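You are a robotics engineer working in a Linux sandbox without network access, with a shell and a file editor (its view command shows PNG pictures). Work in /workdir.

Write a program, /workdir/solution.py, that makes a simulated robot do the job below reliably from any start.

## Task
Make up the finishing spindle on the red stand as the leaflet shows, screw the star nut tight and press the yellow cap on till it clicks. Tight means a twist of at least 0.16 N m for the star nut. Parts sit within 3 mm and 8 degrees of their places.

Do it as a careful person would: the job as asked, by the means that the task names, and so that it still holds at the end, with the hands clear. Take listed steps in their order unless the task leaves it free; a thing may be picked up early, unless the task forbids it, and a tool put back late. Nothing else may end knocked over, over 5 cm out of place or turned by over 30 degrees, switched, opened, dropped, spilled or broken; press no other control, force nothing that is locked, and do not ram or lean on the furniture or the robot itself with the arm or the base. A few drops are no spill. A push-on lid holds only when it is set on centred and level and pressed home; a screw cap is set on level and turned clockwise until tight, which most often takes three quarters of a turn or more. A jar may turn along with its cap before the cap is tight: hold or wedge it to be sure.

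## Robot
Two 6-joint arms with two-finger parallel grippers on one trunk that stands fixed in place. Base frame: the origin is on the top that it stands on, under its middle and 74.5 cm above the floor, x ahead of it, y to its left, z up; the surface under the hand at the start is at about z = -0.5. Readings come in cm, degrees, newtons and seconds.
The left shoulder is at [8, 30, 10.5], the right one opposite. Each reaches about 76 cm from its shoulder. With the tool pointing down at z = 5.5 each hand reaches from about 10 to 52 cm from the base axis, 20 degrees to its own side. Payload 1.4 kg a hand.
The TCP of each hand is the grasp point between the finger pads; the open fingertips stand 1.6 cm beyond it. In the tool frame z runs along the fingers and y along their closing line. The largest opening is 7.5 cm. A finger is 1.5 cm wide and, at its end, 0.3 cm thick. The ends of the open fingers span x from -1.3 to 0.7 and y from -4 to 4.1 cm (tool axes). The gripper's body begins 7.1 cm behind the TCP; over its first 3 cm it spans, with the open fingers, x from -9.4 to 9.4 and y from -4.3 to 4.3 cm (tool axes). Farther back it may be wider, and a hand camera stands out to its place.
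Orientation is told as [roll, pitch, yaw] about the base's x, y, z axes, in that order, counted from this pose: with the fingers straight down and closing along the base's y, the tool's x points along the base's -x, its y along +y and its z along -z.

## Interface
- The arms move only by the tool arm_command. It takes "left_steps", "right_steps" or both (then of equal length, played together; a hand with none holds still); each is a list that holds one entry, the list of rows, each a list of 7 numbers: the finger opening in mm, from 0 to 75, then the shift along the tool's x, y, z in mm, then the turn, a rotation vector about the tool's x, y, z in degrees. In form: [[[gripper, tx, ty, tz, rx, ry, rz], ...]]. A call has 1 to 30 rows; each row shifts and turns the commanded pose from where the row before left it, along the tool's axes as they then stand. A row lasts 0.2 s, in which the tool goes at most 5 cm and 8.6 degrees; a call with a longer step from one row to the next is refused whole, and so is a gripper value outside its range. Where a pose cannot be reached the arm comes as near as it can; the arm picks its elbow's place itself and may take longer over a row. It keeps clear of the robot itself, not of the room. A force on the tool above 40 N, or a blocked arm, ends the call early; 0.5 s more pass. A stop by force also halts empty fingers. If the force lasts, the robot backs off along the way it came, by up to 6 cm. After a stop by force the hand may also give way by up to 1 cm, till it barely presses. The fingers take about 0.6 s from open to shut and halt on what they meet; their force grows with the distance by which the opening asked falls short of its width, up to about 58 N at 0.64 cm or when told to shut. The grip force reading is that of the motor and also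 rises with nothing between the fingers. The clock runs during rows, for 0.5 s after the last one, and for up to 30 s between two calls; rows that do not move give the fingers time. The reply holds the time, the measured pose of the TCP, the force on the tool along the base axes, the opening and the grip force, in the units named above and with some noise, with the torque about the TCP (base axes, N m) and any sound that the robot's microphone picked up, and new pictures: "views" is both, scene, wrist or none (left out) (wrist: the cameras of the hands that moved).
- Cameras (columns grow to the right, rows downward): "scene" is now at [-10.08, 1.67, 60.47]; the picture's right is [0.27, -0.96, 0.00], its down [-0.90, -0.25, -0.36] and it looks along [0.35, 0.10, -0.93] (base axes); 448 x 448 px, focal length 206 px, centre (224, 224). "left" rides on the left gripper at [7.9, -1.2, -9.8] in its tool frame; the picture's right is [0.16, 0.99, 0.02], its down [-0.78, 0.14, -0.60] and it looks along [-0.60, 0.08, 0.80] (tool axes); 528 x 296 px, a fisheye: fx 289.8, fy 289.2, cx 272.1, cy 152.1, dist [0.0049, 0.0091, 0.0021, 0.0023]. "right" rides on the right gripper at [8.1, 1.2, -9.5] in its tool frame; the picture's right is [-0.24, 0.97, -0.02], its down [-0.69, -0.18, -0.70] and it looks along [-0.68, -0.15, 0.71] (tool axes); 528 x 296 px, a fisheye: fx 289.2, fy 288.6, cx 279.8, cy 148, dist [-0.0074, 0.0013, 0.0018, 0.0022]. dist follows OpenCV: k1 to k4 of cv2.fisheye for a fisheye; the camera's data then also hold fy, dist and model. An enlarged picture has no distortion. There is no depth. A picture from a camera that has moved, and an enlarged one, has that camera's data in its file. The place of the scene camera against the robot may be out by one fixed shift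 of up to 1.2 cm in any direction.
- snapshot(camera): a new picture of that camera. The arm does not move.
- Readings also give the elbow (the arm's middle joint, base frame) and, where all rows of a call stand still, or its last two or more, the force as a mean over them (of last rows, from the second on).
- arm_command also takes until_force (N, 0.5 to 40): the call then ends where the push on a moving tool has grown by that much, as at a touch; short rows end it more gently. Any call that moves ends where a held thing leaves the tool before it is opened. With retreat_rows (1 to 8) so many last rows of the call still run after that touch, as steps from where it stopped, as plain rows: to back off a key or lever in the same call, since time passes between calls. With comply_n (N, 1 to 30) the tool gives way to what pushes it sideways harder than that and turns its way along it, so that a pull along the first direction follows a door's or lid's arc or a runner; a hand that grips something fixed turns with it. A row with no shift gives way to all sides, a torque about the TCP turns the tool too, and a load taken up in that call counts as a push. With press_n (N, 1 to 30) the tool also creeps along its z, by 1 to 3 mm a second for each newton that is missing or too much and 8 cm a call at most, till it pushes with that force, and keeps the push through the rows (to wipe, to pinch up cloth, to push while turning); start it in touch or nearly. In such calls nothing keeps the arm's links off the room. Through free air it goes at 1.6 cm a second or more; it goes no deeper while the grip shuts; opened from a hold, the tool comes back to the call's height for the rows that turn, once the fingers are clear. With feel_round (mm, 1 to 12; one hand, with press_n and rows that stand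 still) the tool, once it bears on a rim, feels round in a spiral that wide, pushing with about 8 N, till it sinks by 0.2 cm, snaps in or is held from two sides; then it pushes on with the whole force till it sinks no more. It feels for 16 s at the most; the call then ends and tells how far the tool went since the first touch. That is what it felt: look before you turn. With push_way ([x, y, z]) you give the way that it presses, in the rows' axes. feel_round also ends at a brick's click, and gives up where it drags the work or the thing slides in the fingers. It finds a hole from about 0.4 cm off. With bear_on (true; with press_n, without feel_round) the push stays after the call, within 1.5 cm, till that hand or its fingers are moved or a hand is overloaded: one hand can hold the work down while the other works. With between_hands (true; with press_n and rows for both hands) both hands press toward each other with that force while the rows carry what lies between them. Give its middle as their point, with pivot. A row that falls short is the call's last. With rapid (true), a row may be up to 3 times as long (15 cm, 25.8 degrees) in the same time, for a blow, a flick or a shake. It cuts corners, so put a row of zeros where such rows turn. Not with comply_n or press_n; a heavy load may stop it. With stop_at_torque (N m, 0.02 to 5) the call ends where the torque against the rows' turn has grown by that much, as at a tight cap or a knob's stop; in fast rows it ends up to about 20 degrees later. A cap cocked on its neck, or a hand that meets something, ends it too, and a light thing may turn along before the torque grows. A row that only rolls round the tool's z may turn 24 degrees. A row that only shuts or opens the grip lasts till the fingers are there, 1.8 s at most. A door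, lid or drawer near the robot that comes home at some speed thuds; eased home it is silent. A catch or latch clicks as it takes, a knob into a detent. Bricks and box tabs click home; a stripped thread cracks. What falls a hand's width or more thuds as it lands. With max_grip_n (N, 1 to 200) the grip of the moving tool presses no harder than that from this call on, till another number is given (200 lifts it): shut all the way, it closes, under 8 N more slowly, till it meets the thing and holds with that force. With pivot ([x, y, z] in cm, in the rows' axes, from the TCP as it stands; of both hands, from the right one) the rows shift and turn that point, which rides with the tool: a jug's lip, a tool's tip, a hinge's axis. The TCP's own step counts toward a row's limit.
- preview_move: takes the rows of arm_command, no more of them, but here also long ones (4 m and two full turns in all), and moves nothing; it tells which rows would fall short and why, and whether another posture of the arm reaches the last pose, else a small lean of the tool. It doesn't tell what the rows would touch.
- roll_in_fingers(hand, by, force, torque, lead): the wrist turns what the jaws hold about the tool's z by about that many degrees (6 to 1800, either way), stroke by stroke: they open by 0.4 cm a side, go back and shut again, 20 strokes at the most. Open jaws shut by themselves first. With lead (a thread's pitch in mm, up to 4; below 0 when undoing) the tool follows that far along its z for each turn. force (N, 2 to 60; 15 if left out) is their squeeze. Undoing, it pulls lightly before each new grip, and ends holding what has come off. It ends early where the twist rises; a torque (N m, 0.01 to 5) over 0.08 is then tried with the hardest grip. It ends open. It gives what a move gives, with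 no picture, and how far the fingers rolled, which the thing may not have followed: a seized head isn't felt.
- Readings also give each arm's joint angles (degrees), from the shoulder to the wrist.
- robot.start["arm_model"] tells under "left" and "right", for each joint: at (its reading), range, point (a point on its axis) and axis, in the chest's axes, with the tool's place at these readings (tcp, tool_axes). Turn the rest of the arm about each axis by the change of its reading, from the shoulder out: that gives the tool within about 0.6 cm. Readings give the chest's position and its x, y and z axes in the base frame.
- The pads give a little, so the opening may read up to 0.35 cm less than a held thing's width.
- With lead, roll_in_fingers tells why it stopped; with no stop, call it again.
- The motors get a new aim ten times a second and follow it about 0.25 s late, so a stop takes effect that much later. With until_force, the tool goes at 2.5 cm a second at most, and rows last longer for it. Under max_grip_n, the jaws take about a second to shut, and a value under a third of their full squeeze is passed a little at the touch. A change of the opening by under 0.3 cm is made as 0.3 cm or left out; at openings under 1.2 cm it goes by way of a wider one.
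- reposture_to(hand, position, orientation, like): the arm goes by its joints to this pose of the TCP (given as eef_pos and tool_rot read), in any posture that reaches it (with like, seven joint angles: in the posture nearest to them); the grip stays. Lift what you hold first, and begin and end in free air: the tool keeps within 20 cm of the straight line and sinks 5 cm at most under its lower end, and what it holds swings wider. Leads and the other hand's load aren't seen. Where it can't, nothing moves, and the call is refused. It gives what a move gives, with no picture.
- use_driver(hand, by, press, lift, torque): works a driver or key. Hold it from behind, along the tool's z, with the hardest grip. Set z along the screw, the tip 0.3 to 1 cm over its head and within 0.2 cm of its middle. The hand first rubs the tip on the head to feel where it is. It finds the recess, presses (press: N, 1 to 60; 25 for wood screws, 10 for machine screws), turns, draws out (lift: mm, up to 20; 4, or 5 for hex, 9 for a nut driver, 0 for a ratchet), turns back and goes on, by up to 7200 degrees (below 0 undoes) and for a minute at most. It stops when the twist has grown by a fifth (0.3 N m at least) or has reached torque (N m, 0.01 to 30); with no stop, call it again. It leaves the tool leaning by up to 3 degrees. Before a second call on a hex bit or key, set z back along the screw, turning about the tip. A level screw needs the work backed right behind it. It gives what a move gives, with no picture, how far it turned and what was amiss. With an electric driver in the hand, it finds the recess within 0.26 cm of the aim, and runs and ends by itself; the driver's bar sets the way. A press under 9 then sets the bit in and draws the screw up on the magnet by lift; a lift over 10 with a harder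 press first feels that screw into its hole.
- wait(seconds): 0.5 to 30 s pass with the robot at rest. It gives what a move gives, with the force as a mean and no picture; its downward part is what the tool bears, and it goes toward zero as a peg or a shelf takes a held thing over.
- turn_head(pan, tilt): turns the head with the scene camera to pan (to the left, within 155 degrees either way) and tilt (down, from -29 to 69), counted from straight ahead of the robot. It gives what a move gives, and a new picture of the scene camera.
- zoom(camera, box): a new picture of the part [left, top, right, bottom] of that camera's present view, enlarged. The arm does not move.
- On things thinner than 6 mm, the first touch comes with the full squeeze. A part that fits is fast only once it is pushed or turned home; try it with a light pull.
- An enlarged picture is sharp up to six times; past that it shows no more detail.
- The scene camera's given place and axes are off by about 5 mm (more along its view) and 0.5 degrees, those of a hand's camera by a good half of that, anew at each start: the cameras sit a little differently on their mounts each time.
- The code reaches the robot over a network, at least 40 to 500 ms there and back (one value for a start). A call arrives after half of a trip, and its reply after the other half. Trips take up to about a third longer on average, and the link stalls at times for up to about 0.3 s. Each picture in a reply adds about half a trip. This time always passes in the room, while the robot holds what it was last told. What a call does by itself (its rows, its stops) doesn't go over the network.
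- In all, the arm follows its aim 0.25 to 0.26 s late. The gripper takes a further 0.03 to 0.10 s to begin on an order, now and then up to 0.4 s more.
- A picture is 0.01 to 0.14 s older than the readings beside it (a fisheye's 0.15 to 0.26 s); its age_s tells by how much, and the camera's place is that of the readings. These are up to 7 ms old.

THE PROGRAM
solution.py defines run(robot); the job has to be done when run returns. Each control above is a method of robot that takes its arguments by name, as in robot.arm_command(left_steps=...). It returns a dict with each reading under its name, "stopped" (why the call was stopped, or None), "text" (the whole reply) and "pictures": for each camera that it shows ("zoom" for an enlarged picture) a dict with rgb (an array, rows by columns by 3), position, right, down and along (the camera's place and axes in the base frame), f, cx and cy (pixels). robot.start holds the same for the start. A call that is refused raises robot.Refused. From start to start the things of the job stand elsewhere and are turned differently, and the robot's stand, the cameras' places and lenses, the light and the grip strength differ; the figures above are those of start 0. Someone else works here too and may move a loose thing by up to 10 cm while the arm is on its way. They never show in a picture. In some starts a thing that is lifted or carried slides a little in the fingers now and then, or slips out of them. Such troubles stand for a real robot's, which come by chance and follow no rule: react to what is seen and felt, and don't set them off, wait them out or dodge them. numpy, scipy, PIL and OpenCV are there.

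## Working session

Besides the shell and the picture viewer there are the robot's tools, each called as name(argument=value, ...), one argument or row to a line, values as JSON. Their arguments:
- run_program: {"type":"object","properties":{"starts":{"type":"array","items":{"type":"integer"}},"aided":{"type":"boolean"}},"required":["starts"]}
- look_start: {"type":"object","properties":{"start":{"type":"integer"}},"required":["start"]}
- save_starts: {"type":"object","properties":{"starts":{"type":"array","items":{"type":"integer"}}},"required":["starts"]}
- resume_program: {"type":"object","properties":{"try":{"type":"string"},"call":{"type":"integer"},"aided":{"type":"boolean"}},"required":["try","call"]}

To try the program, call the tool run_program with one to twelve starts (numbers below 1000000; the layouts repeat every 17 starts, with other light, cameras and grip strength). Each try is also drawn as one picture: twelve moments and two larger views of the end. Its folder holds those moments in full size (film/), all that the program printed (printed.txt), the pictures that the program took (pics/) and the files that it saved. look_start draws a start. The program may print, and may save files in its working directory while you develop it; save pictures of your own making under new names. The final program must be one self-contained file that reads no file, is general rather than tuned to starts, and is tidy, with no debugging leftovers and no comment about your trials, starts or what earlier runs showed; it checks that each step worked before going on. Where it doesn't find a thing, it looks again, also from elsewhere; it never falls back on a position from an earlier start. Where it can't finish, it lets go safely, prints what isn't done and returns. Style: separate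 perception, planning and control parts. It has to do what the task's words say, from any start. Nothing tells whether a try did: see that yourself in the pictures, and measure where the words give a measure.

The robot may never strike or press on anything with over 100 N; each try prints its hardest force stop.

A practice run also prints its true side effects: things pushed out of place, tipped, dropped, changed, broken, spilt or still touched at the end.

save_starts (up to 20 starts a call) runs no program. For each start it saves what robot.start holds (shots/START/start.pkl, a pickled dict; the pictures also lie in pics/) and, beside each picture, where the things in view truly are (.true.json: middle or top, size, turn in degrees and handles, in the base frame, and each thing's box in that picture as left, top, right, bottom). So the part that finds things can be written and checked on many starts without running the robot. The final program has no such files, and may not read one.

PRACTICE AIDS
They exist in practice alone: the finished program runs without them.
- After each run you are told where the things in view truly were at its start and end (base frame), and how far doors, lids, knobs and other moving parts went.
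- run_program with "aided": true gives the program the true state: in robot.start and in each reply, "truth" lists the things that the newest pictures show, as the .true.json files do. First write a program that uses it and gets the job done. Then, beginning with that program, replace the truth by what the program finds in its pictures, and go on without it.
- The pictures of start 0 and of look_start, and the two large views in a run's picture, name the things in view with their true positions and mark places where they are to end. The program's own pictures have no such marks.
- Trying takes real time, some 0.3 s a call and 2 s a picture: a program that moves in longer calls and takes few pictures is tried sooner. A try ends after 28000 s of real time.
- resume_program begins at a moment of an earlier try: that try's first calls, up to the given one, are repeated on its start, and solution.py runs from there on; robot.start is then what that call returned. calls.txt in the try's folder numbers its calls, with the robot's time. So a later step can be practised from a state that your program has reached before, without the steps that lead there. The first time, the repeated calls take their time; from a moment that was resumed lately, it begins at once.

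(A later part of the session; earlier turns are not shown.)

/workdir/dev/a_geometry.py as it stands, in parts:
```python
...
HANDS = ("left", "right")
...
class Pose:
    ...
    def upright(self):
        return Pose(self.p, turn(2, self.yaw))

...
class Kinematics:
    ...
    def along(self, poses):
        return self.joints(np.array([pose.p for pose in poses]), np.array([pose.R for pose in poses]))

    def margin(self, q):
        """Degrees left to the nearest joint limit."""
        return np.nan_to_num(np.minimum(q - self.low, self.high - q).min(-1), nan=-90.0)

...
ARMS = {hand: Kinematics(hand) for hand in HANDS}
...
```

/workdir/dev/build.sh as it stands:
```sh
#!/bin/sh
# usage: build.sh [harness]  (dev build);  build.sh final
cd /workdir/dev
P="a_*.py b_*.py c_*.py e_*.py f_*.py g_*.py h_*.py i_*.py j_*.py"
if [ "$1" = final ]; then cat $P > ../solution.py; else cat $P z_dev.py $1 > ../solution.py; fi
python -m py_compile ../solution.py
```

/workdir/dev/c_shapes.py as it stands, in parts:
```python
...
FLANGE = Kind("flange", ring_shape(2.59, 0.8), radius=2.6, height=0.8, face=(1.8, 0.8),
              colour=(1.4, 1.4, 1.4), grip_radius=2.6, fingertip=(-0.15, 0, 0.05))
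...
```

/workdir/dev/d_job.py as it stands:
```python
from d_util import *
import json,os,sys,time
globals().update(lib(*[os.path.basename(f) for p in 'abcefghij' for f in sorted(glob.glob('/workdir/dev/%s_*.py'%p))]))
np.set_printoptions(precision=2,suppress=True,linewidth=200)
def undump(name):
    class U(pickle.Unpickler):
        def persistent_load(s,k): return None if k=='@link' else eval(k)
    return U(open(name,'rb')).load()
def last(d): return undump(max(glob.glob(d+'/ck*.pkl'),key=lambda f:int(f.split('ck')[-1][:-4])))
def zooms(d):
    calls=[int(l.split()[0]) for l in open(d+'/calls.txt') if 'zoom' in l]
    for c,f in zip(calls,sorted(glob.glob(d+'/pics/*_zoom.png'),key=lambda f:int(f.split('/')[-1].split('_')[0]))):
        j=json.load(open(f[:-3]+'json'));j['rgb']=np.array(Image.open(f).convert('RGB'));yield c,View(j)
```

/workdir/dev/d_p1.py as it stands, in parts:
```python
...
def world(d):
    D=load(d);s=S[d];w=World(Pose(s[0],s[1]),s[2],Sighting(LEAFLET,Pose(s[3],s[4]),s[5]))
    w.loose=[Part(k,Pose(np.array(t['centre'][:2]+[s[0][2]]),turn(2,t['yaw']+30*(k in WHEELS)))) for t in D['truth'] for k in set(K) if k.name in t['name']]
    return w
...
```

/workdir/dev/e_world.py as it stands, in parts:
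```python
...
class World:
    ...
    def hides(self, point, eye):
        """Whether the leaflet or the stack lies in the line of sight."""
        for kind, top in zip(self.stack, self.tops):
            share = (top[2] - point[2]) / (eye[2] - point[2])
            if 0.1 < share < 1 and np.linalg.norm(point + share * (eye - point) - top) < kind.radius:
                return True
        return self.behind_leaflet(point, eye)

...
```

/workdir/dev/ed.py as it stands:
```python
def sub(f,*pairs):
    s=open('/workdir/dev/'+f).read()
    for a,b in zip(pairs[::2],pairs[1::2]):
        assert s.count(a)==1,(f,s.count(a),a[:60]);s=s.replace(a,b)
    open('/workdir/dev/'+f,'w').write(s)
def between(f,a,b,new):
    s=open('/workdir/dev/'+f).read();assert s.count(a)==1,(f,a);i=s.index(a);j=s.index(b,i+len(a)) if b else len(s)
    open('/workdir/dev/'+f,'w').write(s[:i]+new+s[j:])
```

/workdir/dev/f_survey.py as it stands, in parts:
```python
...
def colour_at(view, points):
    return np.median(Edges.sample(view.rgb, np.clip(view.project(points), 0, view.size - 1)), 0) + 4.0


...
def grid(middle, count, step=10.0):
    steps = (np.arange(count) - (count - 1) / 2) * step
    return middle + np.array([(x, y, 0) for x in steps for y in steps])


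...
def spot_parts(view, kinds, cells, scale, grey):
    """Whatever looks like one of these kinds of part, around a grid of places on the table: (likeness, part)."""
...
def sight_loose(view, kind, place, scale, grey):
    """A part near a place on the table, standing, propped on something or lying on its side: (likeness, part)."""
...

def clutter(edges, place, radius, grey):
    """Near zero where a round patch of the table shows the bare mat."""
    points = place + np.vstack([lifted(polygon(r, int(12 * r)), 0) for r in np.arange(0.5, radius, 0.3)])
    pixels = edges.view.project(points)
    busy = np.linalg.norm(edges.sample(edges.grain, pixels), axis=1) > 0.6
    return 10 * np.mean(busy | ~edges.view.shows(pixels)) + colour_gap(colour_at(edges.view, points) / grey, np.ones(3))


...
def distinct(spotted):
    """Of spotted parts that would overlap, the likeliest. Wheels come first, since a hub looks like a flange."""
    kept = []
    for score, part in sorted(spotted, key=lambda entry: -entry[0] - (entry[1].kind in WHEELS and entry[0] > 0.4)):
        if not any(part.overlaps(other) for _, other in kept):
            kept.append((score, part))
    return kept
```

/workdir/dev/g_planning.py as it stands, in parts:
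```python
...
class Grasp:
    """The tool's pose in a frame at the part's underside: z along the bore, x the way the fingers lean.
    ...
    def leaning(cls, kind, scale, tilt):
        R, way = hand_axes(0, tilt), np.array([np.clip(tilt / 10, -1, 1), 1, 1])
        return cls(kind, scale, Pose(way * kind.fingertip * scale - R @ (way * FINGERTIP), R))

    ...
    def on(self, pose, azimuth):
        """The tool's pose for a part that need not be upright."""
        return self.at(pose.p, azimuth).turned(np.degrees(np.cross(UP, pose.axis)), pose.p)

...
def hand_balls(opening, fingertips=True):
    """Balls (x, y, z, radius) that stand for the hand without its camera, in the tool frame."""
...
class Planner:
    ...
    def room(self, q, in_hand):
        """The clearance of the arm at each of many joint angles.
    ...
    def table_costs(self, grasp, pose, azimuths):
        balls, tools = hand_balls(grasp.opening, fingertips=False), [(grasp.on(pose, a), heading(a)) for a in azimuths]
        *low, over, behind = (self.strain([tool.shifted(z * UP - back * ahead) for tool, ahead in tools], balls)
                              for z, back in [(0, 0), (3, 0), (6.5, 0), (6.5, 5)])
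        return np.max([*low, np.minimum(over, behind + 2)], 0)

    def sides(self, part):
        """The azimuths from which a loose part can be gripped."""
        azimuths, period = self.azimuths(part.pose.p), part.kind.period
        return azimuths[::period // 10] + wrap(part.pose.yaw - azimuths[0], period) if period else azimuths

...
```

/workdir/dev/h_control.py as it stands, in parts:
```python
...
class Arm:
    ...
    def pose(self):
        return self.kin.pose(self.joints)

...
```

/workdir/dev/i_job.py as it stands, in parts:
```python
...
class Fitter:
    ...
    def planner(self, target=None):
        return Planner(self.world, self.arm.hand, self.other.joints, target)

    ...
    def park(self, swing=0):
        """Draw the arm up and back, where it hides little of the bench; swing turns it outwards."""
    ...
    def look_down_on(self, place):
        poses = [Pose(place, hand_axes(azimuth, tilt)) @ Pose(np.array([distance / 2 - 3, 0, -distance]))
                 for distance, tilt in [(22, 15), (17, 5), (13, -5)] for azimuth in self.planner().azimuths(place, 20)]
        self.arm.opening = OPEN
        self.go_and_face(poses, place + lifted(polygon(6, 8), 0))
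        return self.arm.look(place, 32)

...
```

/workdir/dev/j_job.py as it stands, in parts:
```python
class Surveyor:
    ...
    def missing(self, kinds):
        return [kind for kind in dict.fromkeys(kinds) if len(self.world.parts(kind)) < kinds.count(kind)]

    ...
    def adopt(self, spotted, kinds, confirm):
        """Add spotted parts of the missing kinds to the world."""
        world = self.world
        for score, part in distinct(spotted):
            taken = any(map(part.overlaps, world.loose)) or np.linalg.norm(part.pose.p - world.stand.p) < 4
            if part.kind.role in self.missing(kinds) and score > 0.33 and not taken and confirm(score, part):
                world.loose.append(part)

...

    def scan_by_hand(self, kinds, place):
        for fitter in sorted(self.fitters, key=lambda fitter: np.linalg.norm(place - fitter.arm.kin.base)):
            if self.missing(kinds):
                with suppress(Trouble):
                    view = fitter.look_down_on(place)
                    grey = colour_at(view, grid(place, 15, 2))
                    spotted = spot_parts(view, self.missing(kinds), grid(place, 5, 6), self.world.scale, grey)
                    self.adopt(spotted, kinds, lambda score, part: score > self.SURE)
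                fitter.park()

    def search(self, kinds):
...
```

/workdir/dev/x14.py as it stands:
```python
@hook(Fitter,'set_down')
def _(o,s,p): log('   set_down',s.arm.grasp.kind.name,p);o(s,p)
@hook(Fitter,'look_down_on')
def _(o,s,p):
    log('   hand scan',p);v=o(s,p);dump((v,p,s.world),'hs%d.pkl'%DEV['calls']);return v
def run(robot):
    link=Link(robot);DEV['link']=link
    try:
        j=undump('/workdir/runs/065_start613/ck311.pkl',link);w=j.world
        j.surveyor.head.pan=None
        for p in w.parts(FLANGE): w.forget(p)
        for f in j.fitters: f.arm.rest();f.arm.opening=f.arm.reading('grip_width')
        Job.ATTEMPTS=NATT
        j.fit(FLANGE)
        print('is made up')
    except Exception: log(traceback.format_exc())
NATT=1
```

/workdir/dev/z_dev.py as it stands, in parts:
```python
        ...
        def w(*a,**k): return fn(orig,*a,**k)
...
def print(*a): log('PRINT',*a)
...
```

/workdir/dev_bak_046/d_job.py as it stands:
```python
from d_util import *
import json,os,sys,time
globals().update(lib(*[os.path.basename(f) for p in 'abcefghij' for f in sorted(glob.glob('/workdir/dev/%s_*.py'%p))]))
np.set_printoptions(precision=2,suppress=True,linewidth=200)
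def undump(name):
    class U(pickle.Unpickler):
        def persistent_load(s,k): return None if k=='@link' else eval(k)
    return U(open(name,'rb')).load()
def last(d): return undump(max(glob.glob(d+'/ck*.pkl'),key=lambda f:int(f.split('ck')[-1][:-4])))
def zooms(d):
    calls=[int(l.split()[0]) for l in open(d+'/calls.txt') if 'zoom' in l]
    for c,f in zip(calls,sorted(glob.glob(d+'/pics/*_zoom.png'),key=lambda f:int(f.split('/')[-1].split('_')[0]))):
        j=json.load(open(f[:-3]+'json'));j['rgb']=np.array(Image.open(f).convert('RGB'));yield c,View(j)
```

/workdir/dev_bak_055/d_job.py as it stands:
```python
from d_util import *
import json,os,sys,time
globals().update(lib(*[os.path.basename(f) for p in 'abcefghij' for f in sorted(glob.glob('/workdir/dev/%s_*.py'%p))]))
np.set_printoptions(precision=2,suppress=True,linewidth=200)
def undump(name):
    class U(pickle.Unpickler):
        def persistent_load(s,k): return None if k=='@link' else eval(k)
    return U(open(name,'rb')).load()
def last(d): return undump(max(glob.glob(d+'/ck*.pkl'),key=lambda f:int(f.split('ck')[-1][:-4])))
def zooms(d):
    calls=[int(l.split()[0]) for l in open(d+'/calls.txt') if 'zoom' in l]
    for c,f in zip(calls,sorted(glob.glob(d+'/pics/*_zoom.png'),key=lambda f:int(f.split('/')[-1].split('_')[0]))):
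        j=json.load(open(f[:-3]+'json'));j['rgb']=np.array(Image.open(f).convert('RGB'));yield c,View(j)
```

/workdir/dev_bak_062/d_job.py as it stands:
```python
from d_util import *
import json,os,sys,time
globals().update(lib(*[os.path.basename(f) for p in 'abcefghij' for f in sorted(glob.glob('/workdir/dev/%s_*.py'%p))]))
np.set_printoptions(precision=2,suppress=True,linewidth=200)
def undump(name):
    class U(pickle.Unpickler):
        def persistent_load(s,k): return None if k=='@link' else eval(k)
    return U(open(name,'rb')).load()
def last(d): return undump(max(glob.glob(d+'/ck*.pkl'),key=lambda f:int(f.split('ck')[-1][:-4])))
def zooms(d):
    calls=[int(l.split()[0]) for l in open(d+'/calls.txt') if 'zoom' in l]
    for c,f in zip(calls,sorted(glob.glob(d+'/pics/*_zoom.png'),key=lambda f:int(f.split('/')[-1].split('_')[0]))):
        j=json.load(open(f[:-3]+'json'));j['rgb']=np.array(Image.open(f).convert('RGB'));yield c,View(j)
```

```bash
cd /workdir && python - <<'E'
import sys;sys.path.insert(0,'/workdir/dev')
from ed import sub
sub('dev/j_job.py','''    def scan_by_hand(self, kinds, place):
        for fitter in sorted(self.fitters, key=lambda fitter: np.linalg.norm(place - fitter.arm.kin.base)):
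            if self.missing(kinds):
                with suppress(Trouble):
                    view = fitter.look_down_on(place)
                    grey = colour_at(view, grid(place, 15, 2))
                    spotted = spot_parts(view, self.missing(kinds), grid(place, 5, 6), self.world.scale, grey)
                    self.adopt(spotted, kinds, lambda score, part: score > self.SURE)
                fitter.park()
''','''    def scan_by_hand(self, kinds, place):
        for fitter in sorted(self.fitters, key=lambda fitter: np.linalg.norm(place - fitter.arm.kin.base)):
            if self.missing(kinds):
                with suppress(Trouble):
                    spotted = spot_nearby(fitter.look_down_on(place), self.missing(kinds), place, self.world)
                    self.adopt(spotted, kinds, lambda score, part: score > self.SURE)
                fitter.park()
''')
sub('dev/f_survey.py','''def clutter(edges''','''def spot_nearby(view, kinds, place, world):
    """Whatever looks like one of these kinds of part, however it lies, in a near view of a place: (likeness, part)."""
    grey, spotted = colour_at(view, grid(place, 15, 2)), []
    for _, rough in distinct(spot_parts(view, kinds, grid(place, 5, 6), world.scale, grey))[:3]:
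        if not world.hides(rough.pose.p, view.pose.p):
            score, part = sight_loose(view, rough.kind.role, rough.pose.p, world.scale, grey)
            spotted.append((score, replace(part, lookout=None)))
    return spotted


def clutter(edges''')
E
sed -i 's/^NATT=1/NATT=4/' dev/x14.py; dev/build.sh x14.py; diff dev/j_job.py dev_bak_062/j_job.py | head -20
```

```text
Traceback (most recent call last):
  File "<stdin>", line 3, in <module>
  File "/workdir/dev/ed.py", line 2, in sub
    s=open('/workdir/dev/'+f).read()
      ~~~~^^^^^^^^^^^^^^^^^^^
FileNotFoundError: [Errno 2] No such file or directory: '/workdir/dev/dev/j_job.py'
```

resume_program(
  try="064_start613",
  call=349,
)

```text
start 613: the program ran to its end; ended at 1082 s after 376 calls; force stops 0; side effects: none; picture: runs/067_start613/film.png
truly, at the start (base frame, cm): spindle flange middle [47.2, 22.3, 0.1], turned -164.0 degrees; scouring drum middle [19.5, -25.4, 1.6], turned 175.0 degrees; short spacer middle [15.3, 22.3, 0.4], turned 17.0 degrees; bristle wheel middle [25.7, -49.4, 1.6], turned -74.0 degrees; long spacer middle [11.5, -8.4, 0.8], turned 55.0 degrees; calico mop middle [18.9, 37.1, 1.6], turned -89.0 degrees; spindle flange middle [33.1, -21.9, 0.1], turned 42.0 degrees; star nut middle [36.5, 20.0, 0.7], turned 122.0 degrees; thread cap middle [28.6, 11.3, 0.7], turned -34.0 degrees; spindle leaflet middle [57.5, -5.9, 13.0], turned -86.0 degrees; burnishing wax tin middle [59.6, -53.8, 2.7], turned -147.0 degrees; sandal footbed middle [43.0, 70.5, 2.8], turned -6.0 degrees
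truly, at the end (base frame, cm): scouring drum middle [25.5, -4.4, 5.3], turned -156.0 degrees; bristle wheel middle [25.5, -4.4, 10.4], turned 25.0 degrees; calico mop middle [25.5, -4.5, 16.2], turned 144.0 degrees; star nut middle [36.5, 20.0, 0.7], turned 122.0 degrees; thread cap middle [28.6, 11.3, 0.7], turned -34.0 degrees
```

```bash
cd /workdir && python - <<'E'
import sys;sys.path.insert(0,'/workdir/dev')
from ed import sub
sub('j_job.py','''                    view = fitter.look_down_on(place)
                    grey = colour_at(view, grid(place, 15, 2))
                    spotted = spot_parts(view, self.missing(kinds), grid(place, 5, 6), self.world.scale, grey)
''','''                    spotted = spot_nearby(fitter.look_down_on(place), self.missing(kinds), place, self.world)
''')
sub('f_survey.py','''def clutter(edges''','''def spot_nearby(view, kinds, place, world):
    """Whatever looks like one of these kinds of part, however it lies, in a near view of a place: (likeness, part)."""
    grey, spotted = colour_at(view, grid(place, 15, 2)), []
    for _, rough in distinct(spot_parts(view, kinds, grid(place, 5, 6), world.scale, grey))[:3]:
        if not world.hides(rough.pose.p, view.pose.p):
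            score, part = sight_loose(view, rough.kind.role, rough.pose.p, world.scale, grey)
            spotted.append((score, replace(part, lookout=None)))
    return spotted


def clutter(edges''')
E
dev/build.sh x14.py; grep -c spot_nearby solution.py
```

```text
2
```

resume_program(
  try="064_start613",
  call=349,
)

```text
start 613: the program ran to its end; ended at 641 s after 85 calls; force stops 0; side effects: none; picture: runs/068_start613/film.png
truly, at the start (base frame, cm): spindle flange middle [47.2, 22.3, 0.1], turned -164.0 degrees; scouring drum middle [19.5, -25.4, 1.6], turned 175.0 degrees; short spacer middle [15.3, 22.3, 0.4], turned 17.0 degrees; bristle wheel middle [25.7, -49.4, 1.6], turned -74.0 degrees; long spacer middle [11.5, -8.4, 0.8], turned 55.0 degrees; calico mop middle [18.9, 37.1, 1.6], turned -89.0 degrees; spindle flange middle [33.1, -21.9, 0.1], turned 42.0 degrees; star nut middle [36.5, 20.0, 0.7], turned 122.0 degrees; thread cap middle [28.6, 11.3, 0.7], turned -34.0 degrees; spindle leaflet middle [57.5, -5.9, 13.0], turned -86.0 degrees; burnishing wax tin middle [59.6, -53.8, 2.7], turned -147.0 degrees; sandal footbed middle [43.0, 70.5, 2.8], turned -6.0 degrees
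truly, at the end (base frame, cm): scouring drum middle [25.5, -4.4, 5.3], turned -156.0 degrees; bristle wheel middle [25.5, -4.4, 10.4], turned 25.0 degrees; calico mop middle [25.5, -4.5, 16.2], turned 144.0 degrees; star nut middle [36.5, 20.0, 0.7], turned 122.0 degrees
```

```bash
cd /workdir && grep -v "swing\|move\|cal " runs/068_start613/log.txt | cut -c1-160 | head -60
```

```text
===== flange t529
CHECKPOINT 2
   hand scan [ 33.52 -21.63  -0.14]
    sight 1 #12 off [-1.    1.09  0.  ] lean [0.01 0.01] yaw 0.0 (0.0) sup 0.16
    sight 2 #12 off [ 1.3  -2.39 -1.73] lean [-3.66 18.56] yaw 0.6 (-2.3) sup 0.21
    sight 3 #12 off [ 0.   -0.01 -0.  ] lean [-0.01  0.01] yaw 0.0 (0.0) sup 0.14
    sight 4 #12 off [-0.66 -0.97 -0.03] lean [13.41 13.84] yaw -1.6 (-3.9) sup 0.20
   hand scan [ 33.52 -21.63  -0.14]
   hand scan [40.82 -5.95 -0.15]
    sight 5 #76 off [-0.03  0.06 -0.01] lean [ 0.05 -0.02] yaw -0.0 (-0.0) sup 0.36
    sight 6 #76 off [ 0.4   1.59 -1.86] lean [17.29 -1.98] yaw 0.5 (-3.2) sup 0.74
   best_pick True
   best_pick False
PRINT Setback: the flange is out of reach.
    sight 7 on spindle [-0.29  0.07 -0.56] lean [-2.44  1.14] sup 0.48 like 0.39
   on_spindle flange None
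   best_pick True
   best_pick False
PRINT Setback: the flange is out of reach.
    sight 8 on spindle [-0.54  0.09  0.42] lean [-32.     3.63] sup 0.49 like 0.40
   on_spindle flange None
   best_pick True
   best_pick False
PRINT Setback: the flange is out of reach.
    sight 9 on spindle [-0.25  0.06 -0.61] lean [-2.6   0.88] sup 0.48 like 0.39
   on_spindle flange None
   best_pick True
   best_pick False
PRINT Setback: the flange is out of reach.
    sight 10 on spindle [-0.55  0.09  0.44] lean [-32.08   3.36] sup 0.49 like 0.41
   on_spindle flange None
Traceback (most recent call last):
  File "solution.py", line 2357, in run
    j.fit(FLANGE)
    ~~~~~^^^^^^^^
  File "solution.py", line 2275, in w
    def w(*a,**k): return fn(orig,*a,**k)
                          ~~^^^^^^^^^^^^^
  File "solution.py", line 2319, in _
    log('=====',k.name,'t%.0f'%DEV['link'].readings['clock']);checkpoint(s);return o(s,k)
                                                                                   ~^^^^^
  File "solution.py", line 2238, in fit
    raise Trouble(f"the {kind.name} could not be put on")
<run_path>.Trouble: the flange could not be put on
```

```bash
cd /workdir && cat dev/g_planning.py
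```

```text
# ======================================================================================
# Planning
# ======================================================================================

OPEN = 7.5
FINGERTIP = np.array([0.55, 0.0, 1.58])
CAMERA_BALL = np.array([8.8, 1.3, -10.8, 1.9])
LINK_RADII = [5.0, 4.0, 3.8, 3.8, 4.0, 5.5, 7.0, 6.0, 4.5, 4.5, 4.0, 4.2]
HOVER = 2.0
THREADED = -6.0
LEEWAYS = [(1.5, 0), (0.7, 8)]


@dataclass
class Grasp:
    """The tool's pose in a frame at the part's underside: z along the bore, x the way the fingers lean.

    Twist is the bearing, in that frame, of a corner of the part's hexagon.
    A sequel is a grasp that has to be possible from the same side once the part is set down.
    """

    kind: Kind
    scale: float
    tool: Pose
    twist: float = 0.0
    sequel: "Grasp" = None

    @classmethod
    def leaning(cls, kind, scale, tilt):
        R, way = hand_axes(0, tilt), np.array([np.clip(tilt / 10, -1, 1), 1, 1])
        return cls(kind, scale, Pose(way * kind.fingertip * scale - R @ (way * FINGERTIP), R))

    @classmethod
    def seen(cls, kind, sighting, tool):
        z = sighting.pose.axis
        x = unit(np.cross(tool.R[:, 1], z))
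        frame = Pose(sighting.pose.p, np.column_stack([x, np.cross(z, x), z])).inverse()
        return cls(kind, sighting.scale, frame @ tool, (frame @ sighting.pose).yaw * (kind is NUT))

    @property
    def tilt(self):
        return float(np.degrees(np.arctan2(self.tool.axis[0], -self.tool.axis[2])))

    @property
    def width(self):
        return 2 * self.kind.grip_radius * self.scale

    @property
    def opening(self):
        return min(self.width + 1.8, OPEN)

    def at(self, place, azimuth, pivot=0.0):
        """The tool's pose with the part upright at a place, the hand leant over by pivot about the pads."""
        pads = (self.kind.fingertip[2] + self.kind.height) / 2 * self.scale * UP
        return Pose(place, turn(2, azimuth)) @ self.tool.turned([0, -pivot, 0], pads)

    def on(self, pose, azimuth):
        """The tool's pose for a part that need not be upright."""
        return self.at(pose.p, azimuth).turned(np.degrees(np.cross(UP, pose.axis)), pose.p)

    def righted(self):
        """For a toppled part, the grasp with the hand leant over the other way as far as the table allows.

        Let go like that, a part from its side settles on its underside, and one from upside down at least on its side.
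        """
        kind, middle = self.kind.upright, self.tool.inverse()(self.kind.height / 2 * self.scale * UP)
        balls = np.vstack([hand_balls(self.opening, fingertips=False), CAMERA_BALL])
        for swing in range(90, 0, -1):
            R, lean = hand_axes(0, self.tilt - np.sign(self.tilt) * swing), np.radians(self.kind.tumble - swing)
            height = kind.height / 2 * abs(np.cos(lean)) + kind.grip_radius * np.sin(lean)
            tool = Pose(height * self.scale * UP - R @ middle, R)
            if (tool(balls[:, :3])[:, 2] - balls[:, 3]).min() > 0.75:
                break
        return Grasp(kind, self.scale, tool, sequel=self if self.kind.tumble == 180 else None)

    def part(self, tool):
        pose = tool @ self.tool.inverse() @ Pose(np.zeros(3), turn(2, self.twist))
        return Sighting(self.kind.shape, pose, self.scale)

    def balls(self):
        radius, height = self.kind.radius * self.scale, self.kind.height * self.scale
        size = min(1.1, height / 2)
        rim = self.tool.inverse()(lifted(polygon(radius - size, 14), size))
        return np.column_stack([rim, np.full(len(rim), size)])


class Mounting(NamedTuple):
    """How a part goes down the shaft: the hand's azimuth, its pivot about the pads, and the gap at which it lets go."""

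    cost: float
    azimuth: float
    pivot: float
    gap: float


def hand_balls(opening, fingertips=True):
    """Balls (x, y, z, radius) that stand for the hand without its camera, in the tool frame."""
    half = opening / 2
    side = [(x, half + y, z, r) for x, y, z, r in [(0, 0.7, -2.5, 0.7), (-2.5, 0.5, -1.2, 0.5), (-0.5, 1.1, -4.7, 1.1),
                                                   (-4.5, 1.1, -3.8, 1.1), (-8, 1.1, -5.5, 1.1)]]
    side += [(0, half + 0.2, 0.9, 0.7)] * fingertips + [(-4.4, 6.3 - half, -6.5, 0.8)]
    side += [(x, y, -7.1, 1.3) for x in (-8.3, -6.4, -4.5, -2.6, -0.7) for y in (0.8, 3.1)]
    middle = [(-8.2, 0, -9.4, 1.5), (-4.4, 0, -11, 2.9), (-4.4, 0, -14, 2.9),
              (1, 0, -11.8, 0.8), (3, 0, -11.6, 1.0), (5.5, 0, -11.3, 1.2)]
    return np.array(side + [(x, -y, z, r) for x, y, z, r in side] + middle)


def arm_balls(hand, q, in_hand):
    """Centres and radii of the balls of one arm at many joint angles: first its links, then what is in_hand."""
    shoulder, elbow, knuckle, wrist, tcp, R = ARMS[hand].chain(q)
    in_hand = np.vstack([in_hand, CAMERA_BALL * [1, -ARMS[hand].side, 1, 1]])
    links = [shoulder + share * (elbow - shoulder) for share in (0, 0.2, 0.4, 0.6, 0.8)]
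    wrist_motor = wrist + 0.8 * np.cross(wrist - knuckle, heading(q[..., 0] + 90))
    links += [elbow + share * (knuckle - elbow) for share in (0, 0.25, 0.5, 0.75, 1)] + [wrist, wrist_motor]
    centres = np.concatenate([np.stack(links, -2), tcp[..., None, :] + in_hand[:, :3] @ R.swapaxes(-1, -2)], -2)
    return centres, np.concatenate([LINK_RADII, in_hand[:, 3]])


def rod_distance(points, a, b):
    share = np.clip(((points - a) * (b - a)).sum(-1) / ((b - a) ** 2).sum(-1), 0, 1)
    return np.linalg.norm(points - a - share[..., None] * (b - a), axis=-1)


def box_distance(points, low, high):
    beyond = np.maximum(np.asarray(low) - points, points - high)
    return np.linalg.norm(np.maximum(beyond, 0), axis=-1) + np.minimum(beyond.max(-1), 0)


def post_distance(points, top, radius):
    out, over = np.linalg.norm(points[..., :2] - top[:2], axis=-1) - radius, points[..., 2] - top[2]
    return np.hypot(np.maximum(out, 0), np.maximum(over, 0)) + np.minimum(np.maximum(out, over), 0)


class Planner:
    """Plans for one arm, among the known things and beside the other arm at its joint angles."""

    MAST = np.array([[3.4, 0.0, 0.0], [-19.0, 0.0, 61.0]])
    OWN_ROOM = (-3, -0.5, 1.3, 4, 100), (-2, 0.4, 0.7, 2.5, 100)
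    STATIONS = [(16, 30, 42), (26, 31, 46), (38, 32, 52), (26, 14, 20), (38, 14, 25)]

    def __init__(self, world, hand, other_joints=None, target=None):
        self.world, self.hand, self.kin, self.target = world, hand, ARMS[hand], target
        self.other = None
        if other_joints is not None:
            self.other = ARMS[HANDS[hand == "left"]].chain(other_joints)

    def room(self, q, in_hand):
        """The clearance of the arm at each of many joint angles.

        The robot itself keeps clear of its own body, so a doubtful clearance from that counts as tight, not as none.
        """
        world, scale = self.world, self.world.scale
        centres, radii = arm_balls(self.hand, q, in_hand)
        hand, hand_radii = centres[..., len(LINK_RADII):, :], radii[len(LINK_RADII):]
        body = [rod_distance(hand, centres[..., :1, :], centres[..., 5:6, :]) - 3.9]
        body += [box_distance(hand - kin.base, [-2.3, -9.8, -5], [2.3, 9.8, 5.6]) for kin in ARMS.values()]
        body += [post_distance(hand, kin.base + 12 * UP, 4) for kin in ARMS.values()]
        own = (np.min(body, 0) - np.maximum(hand_radii, 1.9)).min(-1)
        centres, radii = centres[..., 3:, :], radii[3:]
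        mast = np.minimum(rod_distance(centres, *self.MAST) - 1.7, post_distance(centres, 5.2 * UP, 4.5))
        own = np.interp(np.minimum(own, (mast - np.maximum(radii, 1.9)).min(-1)), *self.OWN_ROOM)
        gaps = [centres[..., 2] - world.table,
                post_distance(centres, world.tip, 0.5), post_distance(centres, world.tip - 3.5 * UP, 1.0),
                box_distance(world.stand.inverse()(centres) / scale, [-6.6, -6.6, 0], [6.6, 6.6, 1.8]) * scale,
                post_distance(centres, world.seat, max([4.0] + [kind.radius for kind in world.stack]) * scale)]
        for part in world.loose:
            if part is not self.target:
                gaps.append(post_distance(centres, part.pose.p + part.kind.height * scale * UP, part.kind.radius + 0.3))
        if world.leaflet:
            size, local = world.leaflet.scale * LEAFLET_SIZE, world.leaflet.pose.inverse()(centres)
            gaps.append(box_distance(local, [-size[0] / 2, 0, -1], size * [0.5, 1, 1]) - 1)
        if self.other:
            shoulder, elbow, _, wrist, tcp, R = self.other
            gaps += [rod_distance(centres, a, b) - radius for a, b, radius in
                     [(shoulder, elbow, 5), (elbow, wrist, 8), (wrist, tcp, 9), (wrist, tcp + R @ [9, 0, -11], 4)]]
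        return np.nan_to_num(np.minimum((np.min(gaps, 0) - radii).min(-1), own), nan=-9.0)

    def strain(self, poses, in_hand):
        """How awkward each tool pose is: zero if roomy and well within reach, infinite if impossible."""
        q = self.kin.along(poses)
        room, margin = self.room(q, in_hand), self.kin.margin(q)
        cost = 2 * np.maximum(2.5 - room, 0) ** 2 + 40 * np.maximum(0.7 - room, 0)
        cost += (np.maximum(18 - margin, 0) / 4) ** 2 + (np.maximum(55 - q[:, 2], 0) / 12) ** 2
        cost += (q[:, 4] / 30) ** 2 + (q[:, 5] / 70) ** 2
        cost += sum(4 * np.exp(-np.square((q - there) / 25).sum(-1))
                    for hand, there in self.world.mishaps if hand == self.hand)
        return np.where((room > 0.4) & (margin > 3), cost, np.inf)

    def azimuths(self, place, step=10):
        return bearing(place - self.kin.base) + np.arange(-120, 121, step)

    def station(self, swing, radius, height, tilt):
        return Pose(self.kin.base + radius * heading(swing) + height * UP, hand_axes(swing, tilt))

    def route(self, start, goal, in_hand, berth, rejects):
        """Joint angles to pass through from start to goal, giving all things a berth where there is room; or None.

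        As far as there is a choice, so many of the best ways to set out are rejected.
        """
        if not np.isfinite(goal).all():
            return None
        vias = []
        for q in (start, goal):
            end = self.kin.pose(q)
            vias += [end.shifted(shift) for shift in (5 * UP, 12 * UP, -6 * end.axis, 5 * heading(q[0]) + 2 * UP)]
            vias += [self.station(q[0], *where) for where in self.STATIONS]
        nodes = self.kin.along(vias)
        nodes = np.vstack([start, goal, nodes[(self.kin.margin(nodes) > 5) & (self.room(nodes, in_hand) > 0.5)]])
        limits = np.minimum(self.room(nodes, in_hand) - 0.3, 0.5)
        limits[1] = max(limits[1], -0.3)
        costs = np.zeros((len(nodes),) * 2)
        for i, j in itertools.combinations(range(len(nodes)), 2):
            length = np.linalg.norm((nodes[j] - nodes[i]) * [1, 1, 1, 0.5, 0.5, 0.3]) + 5
            room = self.room(np.linspace(nodes[i], nodes[j], int(length / 2) + 1), in_hand)
            if room.min() > min(limits[i], limits[j]):
                squeeze = 4 * np.maximum(berth + 1.5 - room, 0) ** 2 + 100 * np.maximum(berth - room, 0)
                costs[i, j] = length + squeeze.sum()
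            if (i, j) == (0, 1) and not rejects and room.min() > berth + 1 and costs[i, j] < length + 60:
                return [goal]
        way = None
        for _ in range(rejects + 1):
            onward, steps = shortest_path(costs, directed=False, indices=1, return_predecessors=True)[1], [0]
            while onward[steps[-1]] >= 0:
                steps.append(onward[steps[-1]])
            way = list(nodes[steps[1:]]) or way
            costs[0, steps[1:2]] = 0
        return way

    def shaft_poses(self, grasp, mounting):
        """The tool's poses over the tip, with the part threaded, leant over there, and where it lets go."""
        _, azimuth, pivot, gap = mounting
        end = self.world.seat + gap * UP
        threaded = np.maximum(self.world.tip + THREADED * UP, end)
        return [grasp.at(self.world.tip + HOVER * UP, azimuth), grasp.at(threaded, azimuth),
                grasp.at(threaded, azimuth, pivot), grasp.at(end, azimuth, pivot)]

    def lowerings(self, grasp, azimuth):
        """Ways to take a part down the shaft from one side.

        The hand's plate stops at the spindle's tip, so for a low seat the hand first leans over about its pads.
        """
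        world, balls = self.world, hand_balls(grasp.opening, fingertips=False)
        threaded = max(world.tip[2] + THREADED - world.seat[2], 0.5)
        entry = self.strain(self.shaft_poses(grasp, Mounting(0, azimuth, 0, threaded))[:2], balls).max()
        if entry == np.inf or grasp.kind in (NUT, CAP):
            return [Mounting(entry, azimuth, 0.0, threaded * (grasp.kind is not CAP))]
        gaps, options = np.append(np.arange(0.5, min(threaded, 8.1), 0.75), threaded), []
        for pivot in [0.0] + [tilt - grasp.tilt for tilt in (50, 56, 62, 66) if grasp.tilt < tilt and threaded > 3]:
            strains = self.strain([grasp.at(world.seat + gap * UP, azimuth, pivot) for gap in gaps], balls)
            costs = entry + np.maximum.accumulate(strains[::-1])[::-1] / 2 + pivot / 15
            costs += np.where(gaps < 8.1, 0.5 * gaps ** 2, np.inf)
            options.append(Mounting(costs.min(), azimuth, pivot, gaps[costs.argmin()]))
        return options

    def mountings(self, grasp):
        """Ways to put a held part on the spindle, best first."""
        azimuths = self.azimuths(self.world.tip, 15)[3:-3]
        if grasp.kind in WHEELS:
            middle = azimuths.mean()
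            azimuths = middle + wrap(self.world.stand.yaw - grasp.twist - middle, 60) + np.array([-60, 0, 60])
        return sorted(mounting for azimuth in azimuths for mounting in self.lowerings(grasp, azimuth))

    def grasp_cost(self, grasp):
        return ((grasp.tilt - grasp.kind.tilt) / 8) ** 2 + self.mountings(grasp)[0].cost

    def best_grasp(self, kind):
        """The cost and the grasp for mounting a part that can be taken in any way."""
        grasps = [Grasp.leaning(kind, self.world.scale, tilt) for tilt in range(26, 51, 4)]
        return min(((self.grasp_cost(grasp), grasp) for grasp in grasps), key=itemgetter(0))

    def regrip(self, kind, place):
        """How to take hold of a part on the spindle: (cost, grasp, azimuth). A nut needs room for a sixth of a turn."""
        azimuths, options = self.azimuths(place), []
        if kind in WHEELS:
            azimuths = azimuths[::6] + wrap(self.world.stand.yaw - azimuths[0], 60)
        for tilt in range(22, 67, 4):
            grasp = Grasp.leaning(kind, self.world.scale, tilt)
            balls = hand_balls(grasp.opening, fingertips=False)
            stations = [(self.world.tip + HOVER * UP, 0), (place, 0)] + [(place, -32), (place, 32)] * (kind is NUT)
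            costs = sum(self.strain([grasp.at(at, a + swerve) for a in azimuths], balls) for at, swerve in stations)
            options.append((costs.min() + ((tilt - kind.tilt) / 8) ** 2, grasp, azimuths[costs.argmin()]))
        return min(options, key=itemgetter(0))

    def table_costs(self, grasp, pose, azimuths):
        balls, tools = hand_balls(grasp.opening, fingertips=False), [(grasp.on(pose, a), heading(a)) for a in azimuths]
        *low, over, behind = (self.strain([tool.shifted(z * UP - back * ahead) for tool, ahead in tools], balls)
                              for z, back in [(0, 0), (3, 0), (6.5, 0), (6.5, 5)])
        return np.max([*low, np.minimum(over, behind + 2)], 0)

    def sides(self, part):
        """The azimuths from which a loose part can be gripped."""
        azimuths, period = self.azimuths(part.pose.p), part.kind.period
        return azimuths[::period // 10] + wrap(part.pose.yaw - azimuths[0], period) if period else azimuths

    def rightings(self, part):
        """Ways to take a toppled part, best with the hand leant far over so that the top of a nut or cap will rise."""
        kind, azimuths, options = part.kind, self.sides(part), []
        one_way = kind.tumble == 90 and kind.role in (NUT, CAP)
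        for tilt in range(-30, 51, 4):
            grasp = Grasp.leaning(kind, self.world.scale, tilt)
            swing = grasp.righted().tilt - tilt
            gains = swing * heading(azimuths - part.pose.yaw)[:, 0] if one_way else abs(swing)
            costs = self.table_costs(grasp, part.pose, azimuths) + (90 - gains) ** 2 * kind.tumble / 6000
            options += [(cost, grasp, azimuth) for cost, azimuth in zip(costs, azimuths) if cost < np.inf]
        return options

    def picks(self, part, to_mount=True):
        """Ways to take a part off the table, to mount it or just to move it: (cost, grasp, azimuth)."""
        if part.kind in TOPPLED:
            return [] if to_mount else self.rightings(part)
        azimuths, options = self.sides(part), []
        for tilt in range(10 if to_mount else -26, 58, 4):
            grasp = Grasp.leaning(part.kind, self.world.scale, tilt)
            costs = self.table_costs(grasp, part.pose, azimuths)
            if not to_mount:
                costs += ((tilt - 20) / 16) ** 2
            elif costs.min() < np.inf:
                costs += self.grasp_cost(grasp)
            options += [(costs[i], grasp, azimuths[i]) for i in costs.argsort()[:5] if costs[i] < np.inf]
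        return options

    def setting_down(self, grasp, place):
        """The cost and the hand's azimuth for putting a held part on the table."""
        azimuths = self.azimuths(place)
        costs = sum(self.table_costs(hold, Pose(place), azimuths) for hold in (grasp, grasp.sequel) if hold)
        return costs.min(), azimuths[costs.argmin()]

    def headroom(self, pose, in_hand):
        """How far, up to 1.5 cm, the hand can rise from a pose."""
        return 0.5 * np.isfinite(self.strain([pose.shifted(rise * UP) for rise in (1, 1.5, 2)], in_hand)).sum()

    def viewpoints(self, poses, lens, points, in_hand, grasp=None):
        """Those of some tool poses that can be had, first the one from which the hand's camera sees the points best.

        A wheel is best held over the bare table, and where it can still be raised.
        """
        costs = self.strain(poses, in_hand) + np.arange(len(poses)) / len(poses)
        for i, pose in enumerate(poses):
            view = lens.seen_from(pose @ lens.pose)
            pixels = view.project(points)
            border = np.minimum(pixels, view.size - pixels).min(1)
            costs[i] += (np.maximum(30 - border, 0) ** 2).mean() / 30
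            costs[i] += 60 * np.mean([self.world.hides(point, view.pose.p) for point in points])
            if grasp:
                held = grasp.part(pose).pose
                costs[i] += 60 * np.mean(~grasp.kind.shape.visible(*map(held.inverse(), (points, view.pose.p))))
            if grasp and grasp.kind in WHEELS:
                costs[i] += self.world.crowding(held.p, grasp.kind.radius + 2) - 10 * self.headroom(pose, in_hand)
        return [poses[i] for i in costs.argsort() if costs[i] < np.inf]
```

```bash
cd /workdir/dev && cat > d_h2.py <<'E'
from d_job import *
j=undump('/workdir/runs/068_start613/ck2.pkl');w=j.world
view,place,_=undump('/workdir/runs/068_start613/hs76.pkl')
s,part=max(spot_nearby(view,[FLANGE],place,w),key=lambda e:e[0]);w.loose.append(part)
print(s,part.pose.p,part.pose.axis,'stand',w.stand.p,w.stand.yaw,'seat',w.seat,'leaflet',w.leaflet.pose.p,w.leaflet.scale,[ARMS[h].base for h in HANDS])
for f in j.fitters:
  pl=f.planner(part);az=pl.sides(part)
  for name,pose in (('askew',part.pose),('upright',part.pose.upright())):
    print(f.arm.hand,name,'az',az.round())
    for tilt in range(-26,80,8):
        g=Grasp.leaning(FLANGE,w.scale,tilt);balls=hand_balls(g.opening,False)
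        q=pl.kin.along([g.on(pose,a) for a in az]);r=pl.room(q,balls);m=pl.kin.margin(q)
        c=pl.table_costs(g,pose,az)
        if ((m>3)&(r>-1)).any(): print('%4d'%tilt,' '.join('  . ' if not mm>3 else '%4.1f'%rr for rr,mm in zip(r,m)),c.min())
E
python d_h2.py
```

```text
0.7371153931327773 [33.41 -2.87  0.65] [ 0.3  -0.03  0.95] stand [25.94 -4.11 -0.15] -5.2102630295279875 seat [25.94 -4.11 18.12] leaflet [48.88 -6.18 -0.14] 42.234488023662905 [array([ 6., 30.,  0.]), array([  6., -30.,   0.])]Traceback (most recent call last):
  File "/workdir/dev/d_h2.py", line 7, in <module>
    pl=f.planner(part);az=pl.sides(part)
  File "sol", line 1643, in planner
  File "sol", line 1490, in joints
  File "sol", line 1479, in motors
  File "sol", line 1476, in reading
AttributeError: 'NoneType' object has no attribute 'readings'
```

```bash
cd /workdir/dev && sed -i 's/pl=f.planner(part)/pl=Planner(w,f.arm.hand,None,part)/' d_h2.py && python d_h2.py | cut -c1-170
```

```text
0.7371153931327773 [33.41 -2.87  0.65] [ 0.3  -0.03  0.95] stand [25.94 -4.11 -0.15] -5.2102630295279875 seat [25.94 -4.11 18.12] leaflet [48.88 -6.18 -0.14] 42.234488023
left askew az [-170. -160. -150. -140. -130. -120. -110. -100.  -90.  -80.  -70.  -60.  -50.  -40.  -30.  -20.  -10.   -0.   10.   20.   30.   40.   50.   60.   70.]
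 -26 -6.8 -6.3 -6.2   .    .    .    .    .    .    .    .    .    .    .    .    .    .    .    .    .    .    .  -0.6  0.3  0.1 inf
 -18 -6.6 -6.1 -6.0   .    .    .    .    .    .    .    .    .    .    .    .    .    .    .    .    .    .    .   0.8  0.4 -0.3 inf
 -10   .  -6.4 -6.3   .    .    .    .    .    .    .    .    .    .    .    .    .    .    .    .    .    .    .    .  -0.1 -0.7 inf
  -2   .  -5.5   .    .    .    .    .    .    .    .    .    .    .    .    .    .    .    .    .    .    .    .    .  -0.3 -0.9 inf
  14   .    .    .    .    .    .  -2.7 -2.1 -1.6 -1.8 -1.8 -1.6 -1.1 -0.6 -2.4 -4.3 -6.2 -6.5 -5.4 -3.5   .    .    .    .    .  inf
  38   .    .    .    .    .  -0.9 -1.1 -1.5 -1.6 -1.5 -2.2 -2.7 -3.0 -2.9 -2.6 -2.4 -4.1 -5.8 -5.8 -4.1 -2.4   .    .    .    .  inf
  46   .    .    .    .    .  -0.0 -0.6 -1.0 -1.4 -1.5 -2.1 -2.9 -3.4 -3.6 -3.5 -3.6 -3.9 -5.6 -5.6 -3.9 -3.6   .    .    .    .  inf
  54   .    .    .    .    .  -1.9 -1.2 -0.7 -1.1 -1.5 -2.0 -2.9 -3.7 -4.2 -4.2 -4.6 -4.8 -5.2 -5.3 -5.1 -4.6   .    .    .    .  inf
left upright az [-170. -160. -150. -140. -130. -120. -110. -100.  -90.  -80.  -70.  -60.  -50.  -40.  -30.  -20.  -10.   -0.   10.   20.   30.   40.   50.   60.   70.]
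 -26 -7.2 -6.6 -6.5 -6.1 -6.4   .    .    .    .    .    .    .    .    .    .    .    .    .    .    .  -1.9 -1.4 -0.9 -0.3 -0.8 inf
 -18 -8.6 -7.3 -6.4 -6.4 -6.5 -5.4   .    .    .    .    .    .    .    .    .    .    .    .    .  -4.0 -3.2 -2.3 -1.5 -0.6 -1.3 inf
  54   .    .    .    .  -0.5 -1.1 -1.9 -2.7 -3.3 -3.8 -4.0 -4.1 -4.8 -5.7 -5.7 -6.5 -6.2 -7.5 -8.6 -7.4 -6.3   .    .    .    .  inf
right askew az [-75. -65. -55. -45. -35. -25. -15.  -5.   5.  15.  25.  35.  45.  55.  65.  75.  85.  95. 105. 115. 125. 135. 145. 155. 165.]
 -26 -1.2 -0.6 -0.3 -1.5   .    .    .    .    .    .    .    .    .    .    .    .    .    .    .    .  -3.1 -4.4 -5.4 -5.5 -6.6 inf
 -18 -1.4 -0.9 -0.3  0.4   .    .    .    .    .    .    .    .    .    .    .    .    .    .    .    .  -3.2 -4.3 -5.0 -5.4 -6.2 inf
 -10 -1.6 -1.2 -0.7 -0.1  0.6   .    .    .    .    .    .    .    .    .    .    .    .    .    .  -2.2 -3.3 -4.1 -4.6 -6.3   .  inf
  -2 -1.6 -1.3 -0.9 -0.3  0.3 -0.6 -2.0 -3.3 -4.3   .    .    .    .    .    .    .  -1.5 -1.8 -1.9 -2.3 -3.2 -3.8 -4.8 -6.2   .  inf
   6 -1.7 -1.5 -1.1 -0.5  0.1 -0.9 -2.6 -4.3 -5.5 -5.5 -4.9 -3.3 -1.6 -0.2 -0.8 -1.3 -1.6 -1.8 -1.8 -2.3 -3.0 -3.5 -4.8 -5.4   .  inf
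  14 -1.9 -1.7 -1.4 -0.9 -0.3 -1.3 -2.7 -4.6 -6.4 -6.5 -5.1 -3.2 -1.3 -0.6 -1.2 -1.6 -1.9 -1.8 -1.5 -2.3 -2.8 -3.4 -4.1   .    .  inf
  22   .    .  -2.0 -1.6 -1.0 -1.6 -3.3 -4.8 -5.6 -5.6 -4.3 -2.6 -0.8 -1.4 -1.9 -2.1 -2.0 -1.7 -1.7 -2.1 -2.3 -2.8   .    .    .  inf
  38   .    .    .  -3.0 -2.7 -2.5 -3.2 -5.0 -6.4 -5.0 -3.2 -2.5 -2.5 -2.9 -3.0 -2.7 -2.1 -1.5 -1.6 -1.4 -1.0   .    .    .    .  inf
  46   .    .    .  -3.6 -3.5 -3.6 -3.4 -4.7 -6.1 -4.8 -3.5 -3.6 -3.4 -3.6 -3.4 -2.8 -2.1 -1.5 -1.3 -1.0 -1.1   .    .    .    .  inf
right upright az [-75. -65. -55. -45. -35. -25. -15.  -5.   5.  15.  25.  35.  45.  55.  65.  75.  85.  95. 105. 115. 125. 135. 145. 155. 165.]
 -26 -2.5 -1.8 -1.1 -0.4 -0.6 -1.2   .    .    .    .    .    .    .    .    .    .    .    .    .  -4.0 -4.6 -4.7 -5.9 -6.7 -6.5 inf
 -18 -2.9 -2.2 -1.6 -0.9 -1.1 -2.0 -2.9 -3.7   .    .    .    .    .    .    .    .    .  -2.9 -3.6 -4.1 -4.3 -4.9 -6.1 -6.2 -6.8 inf
```

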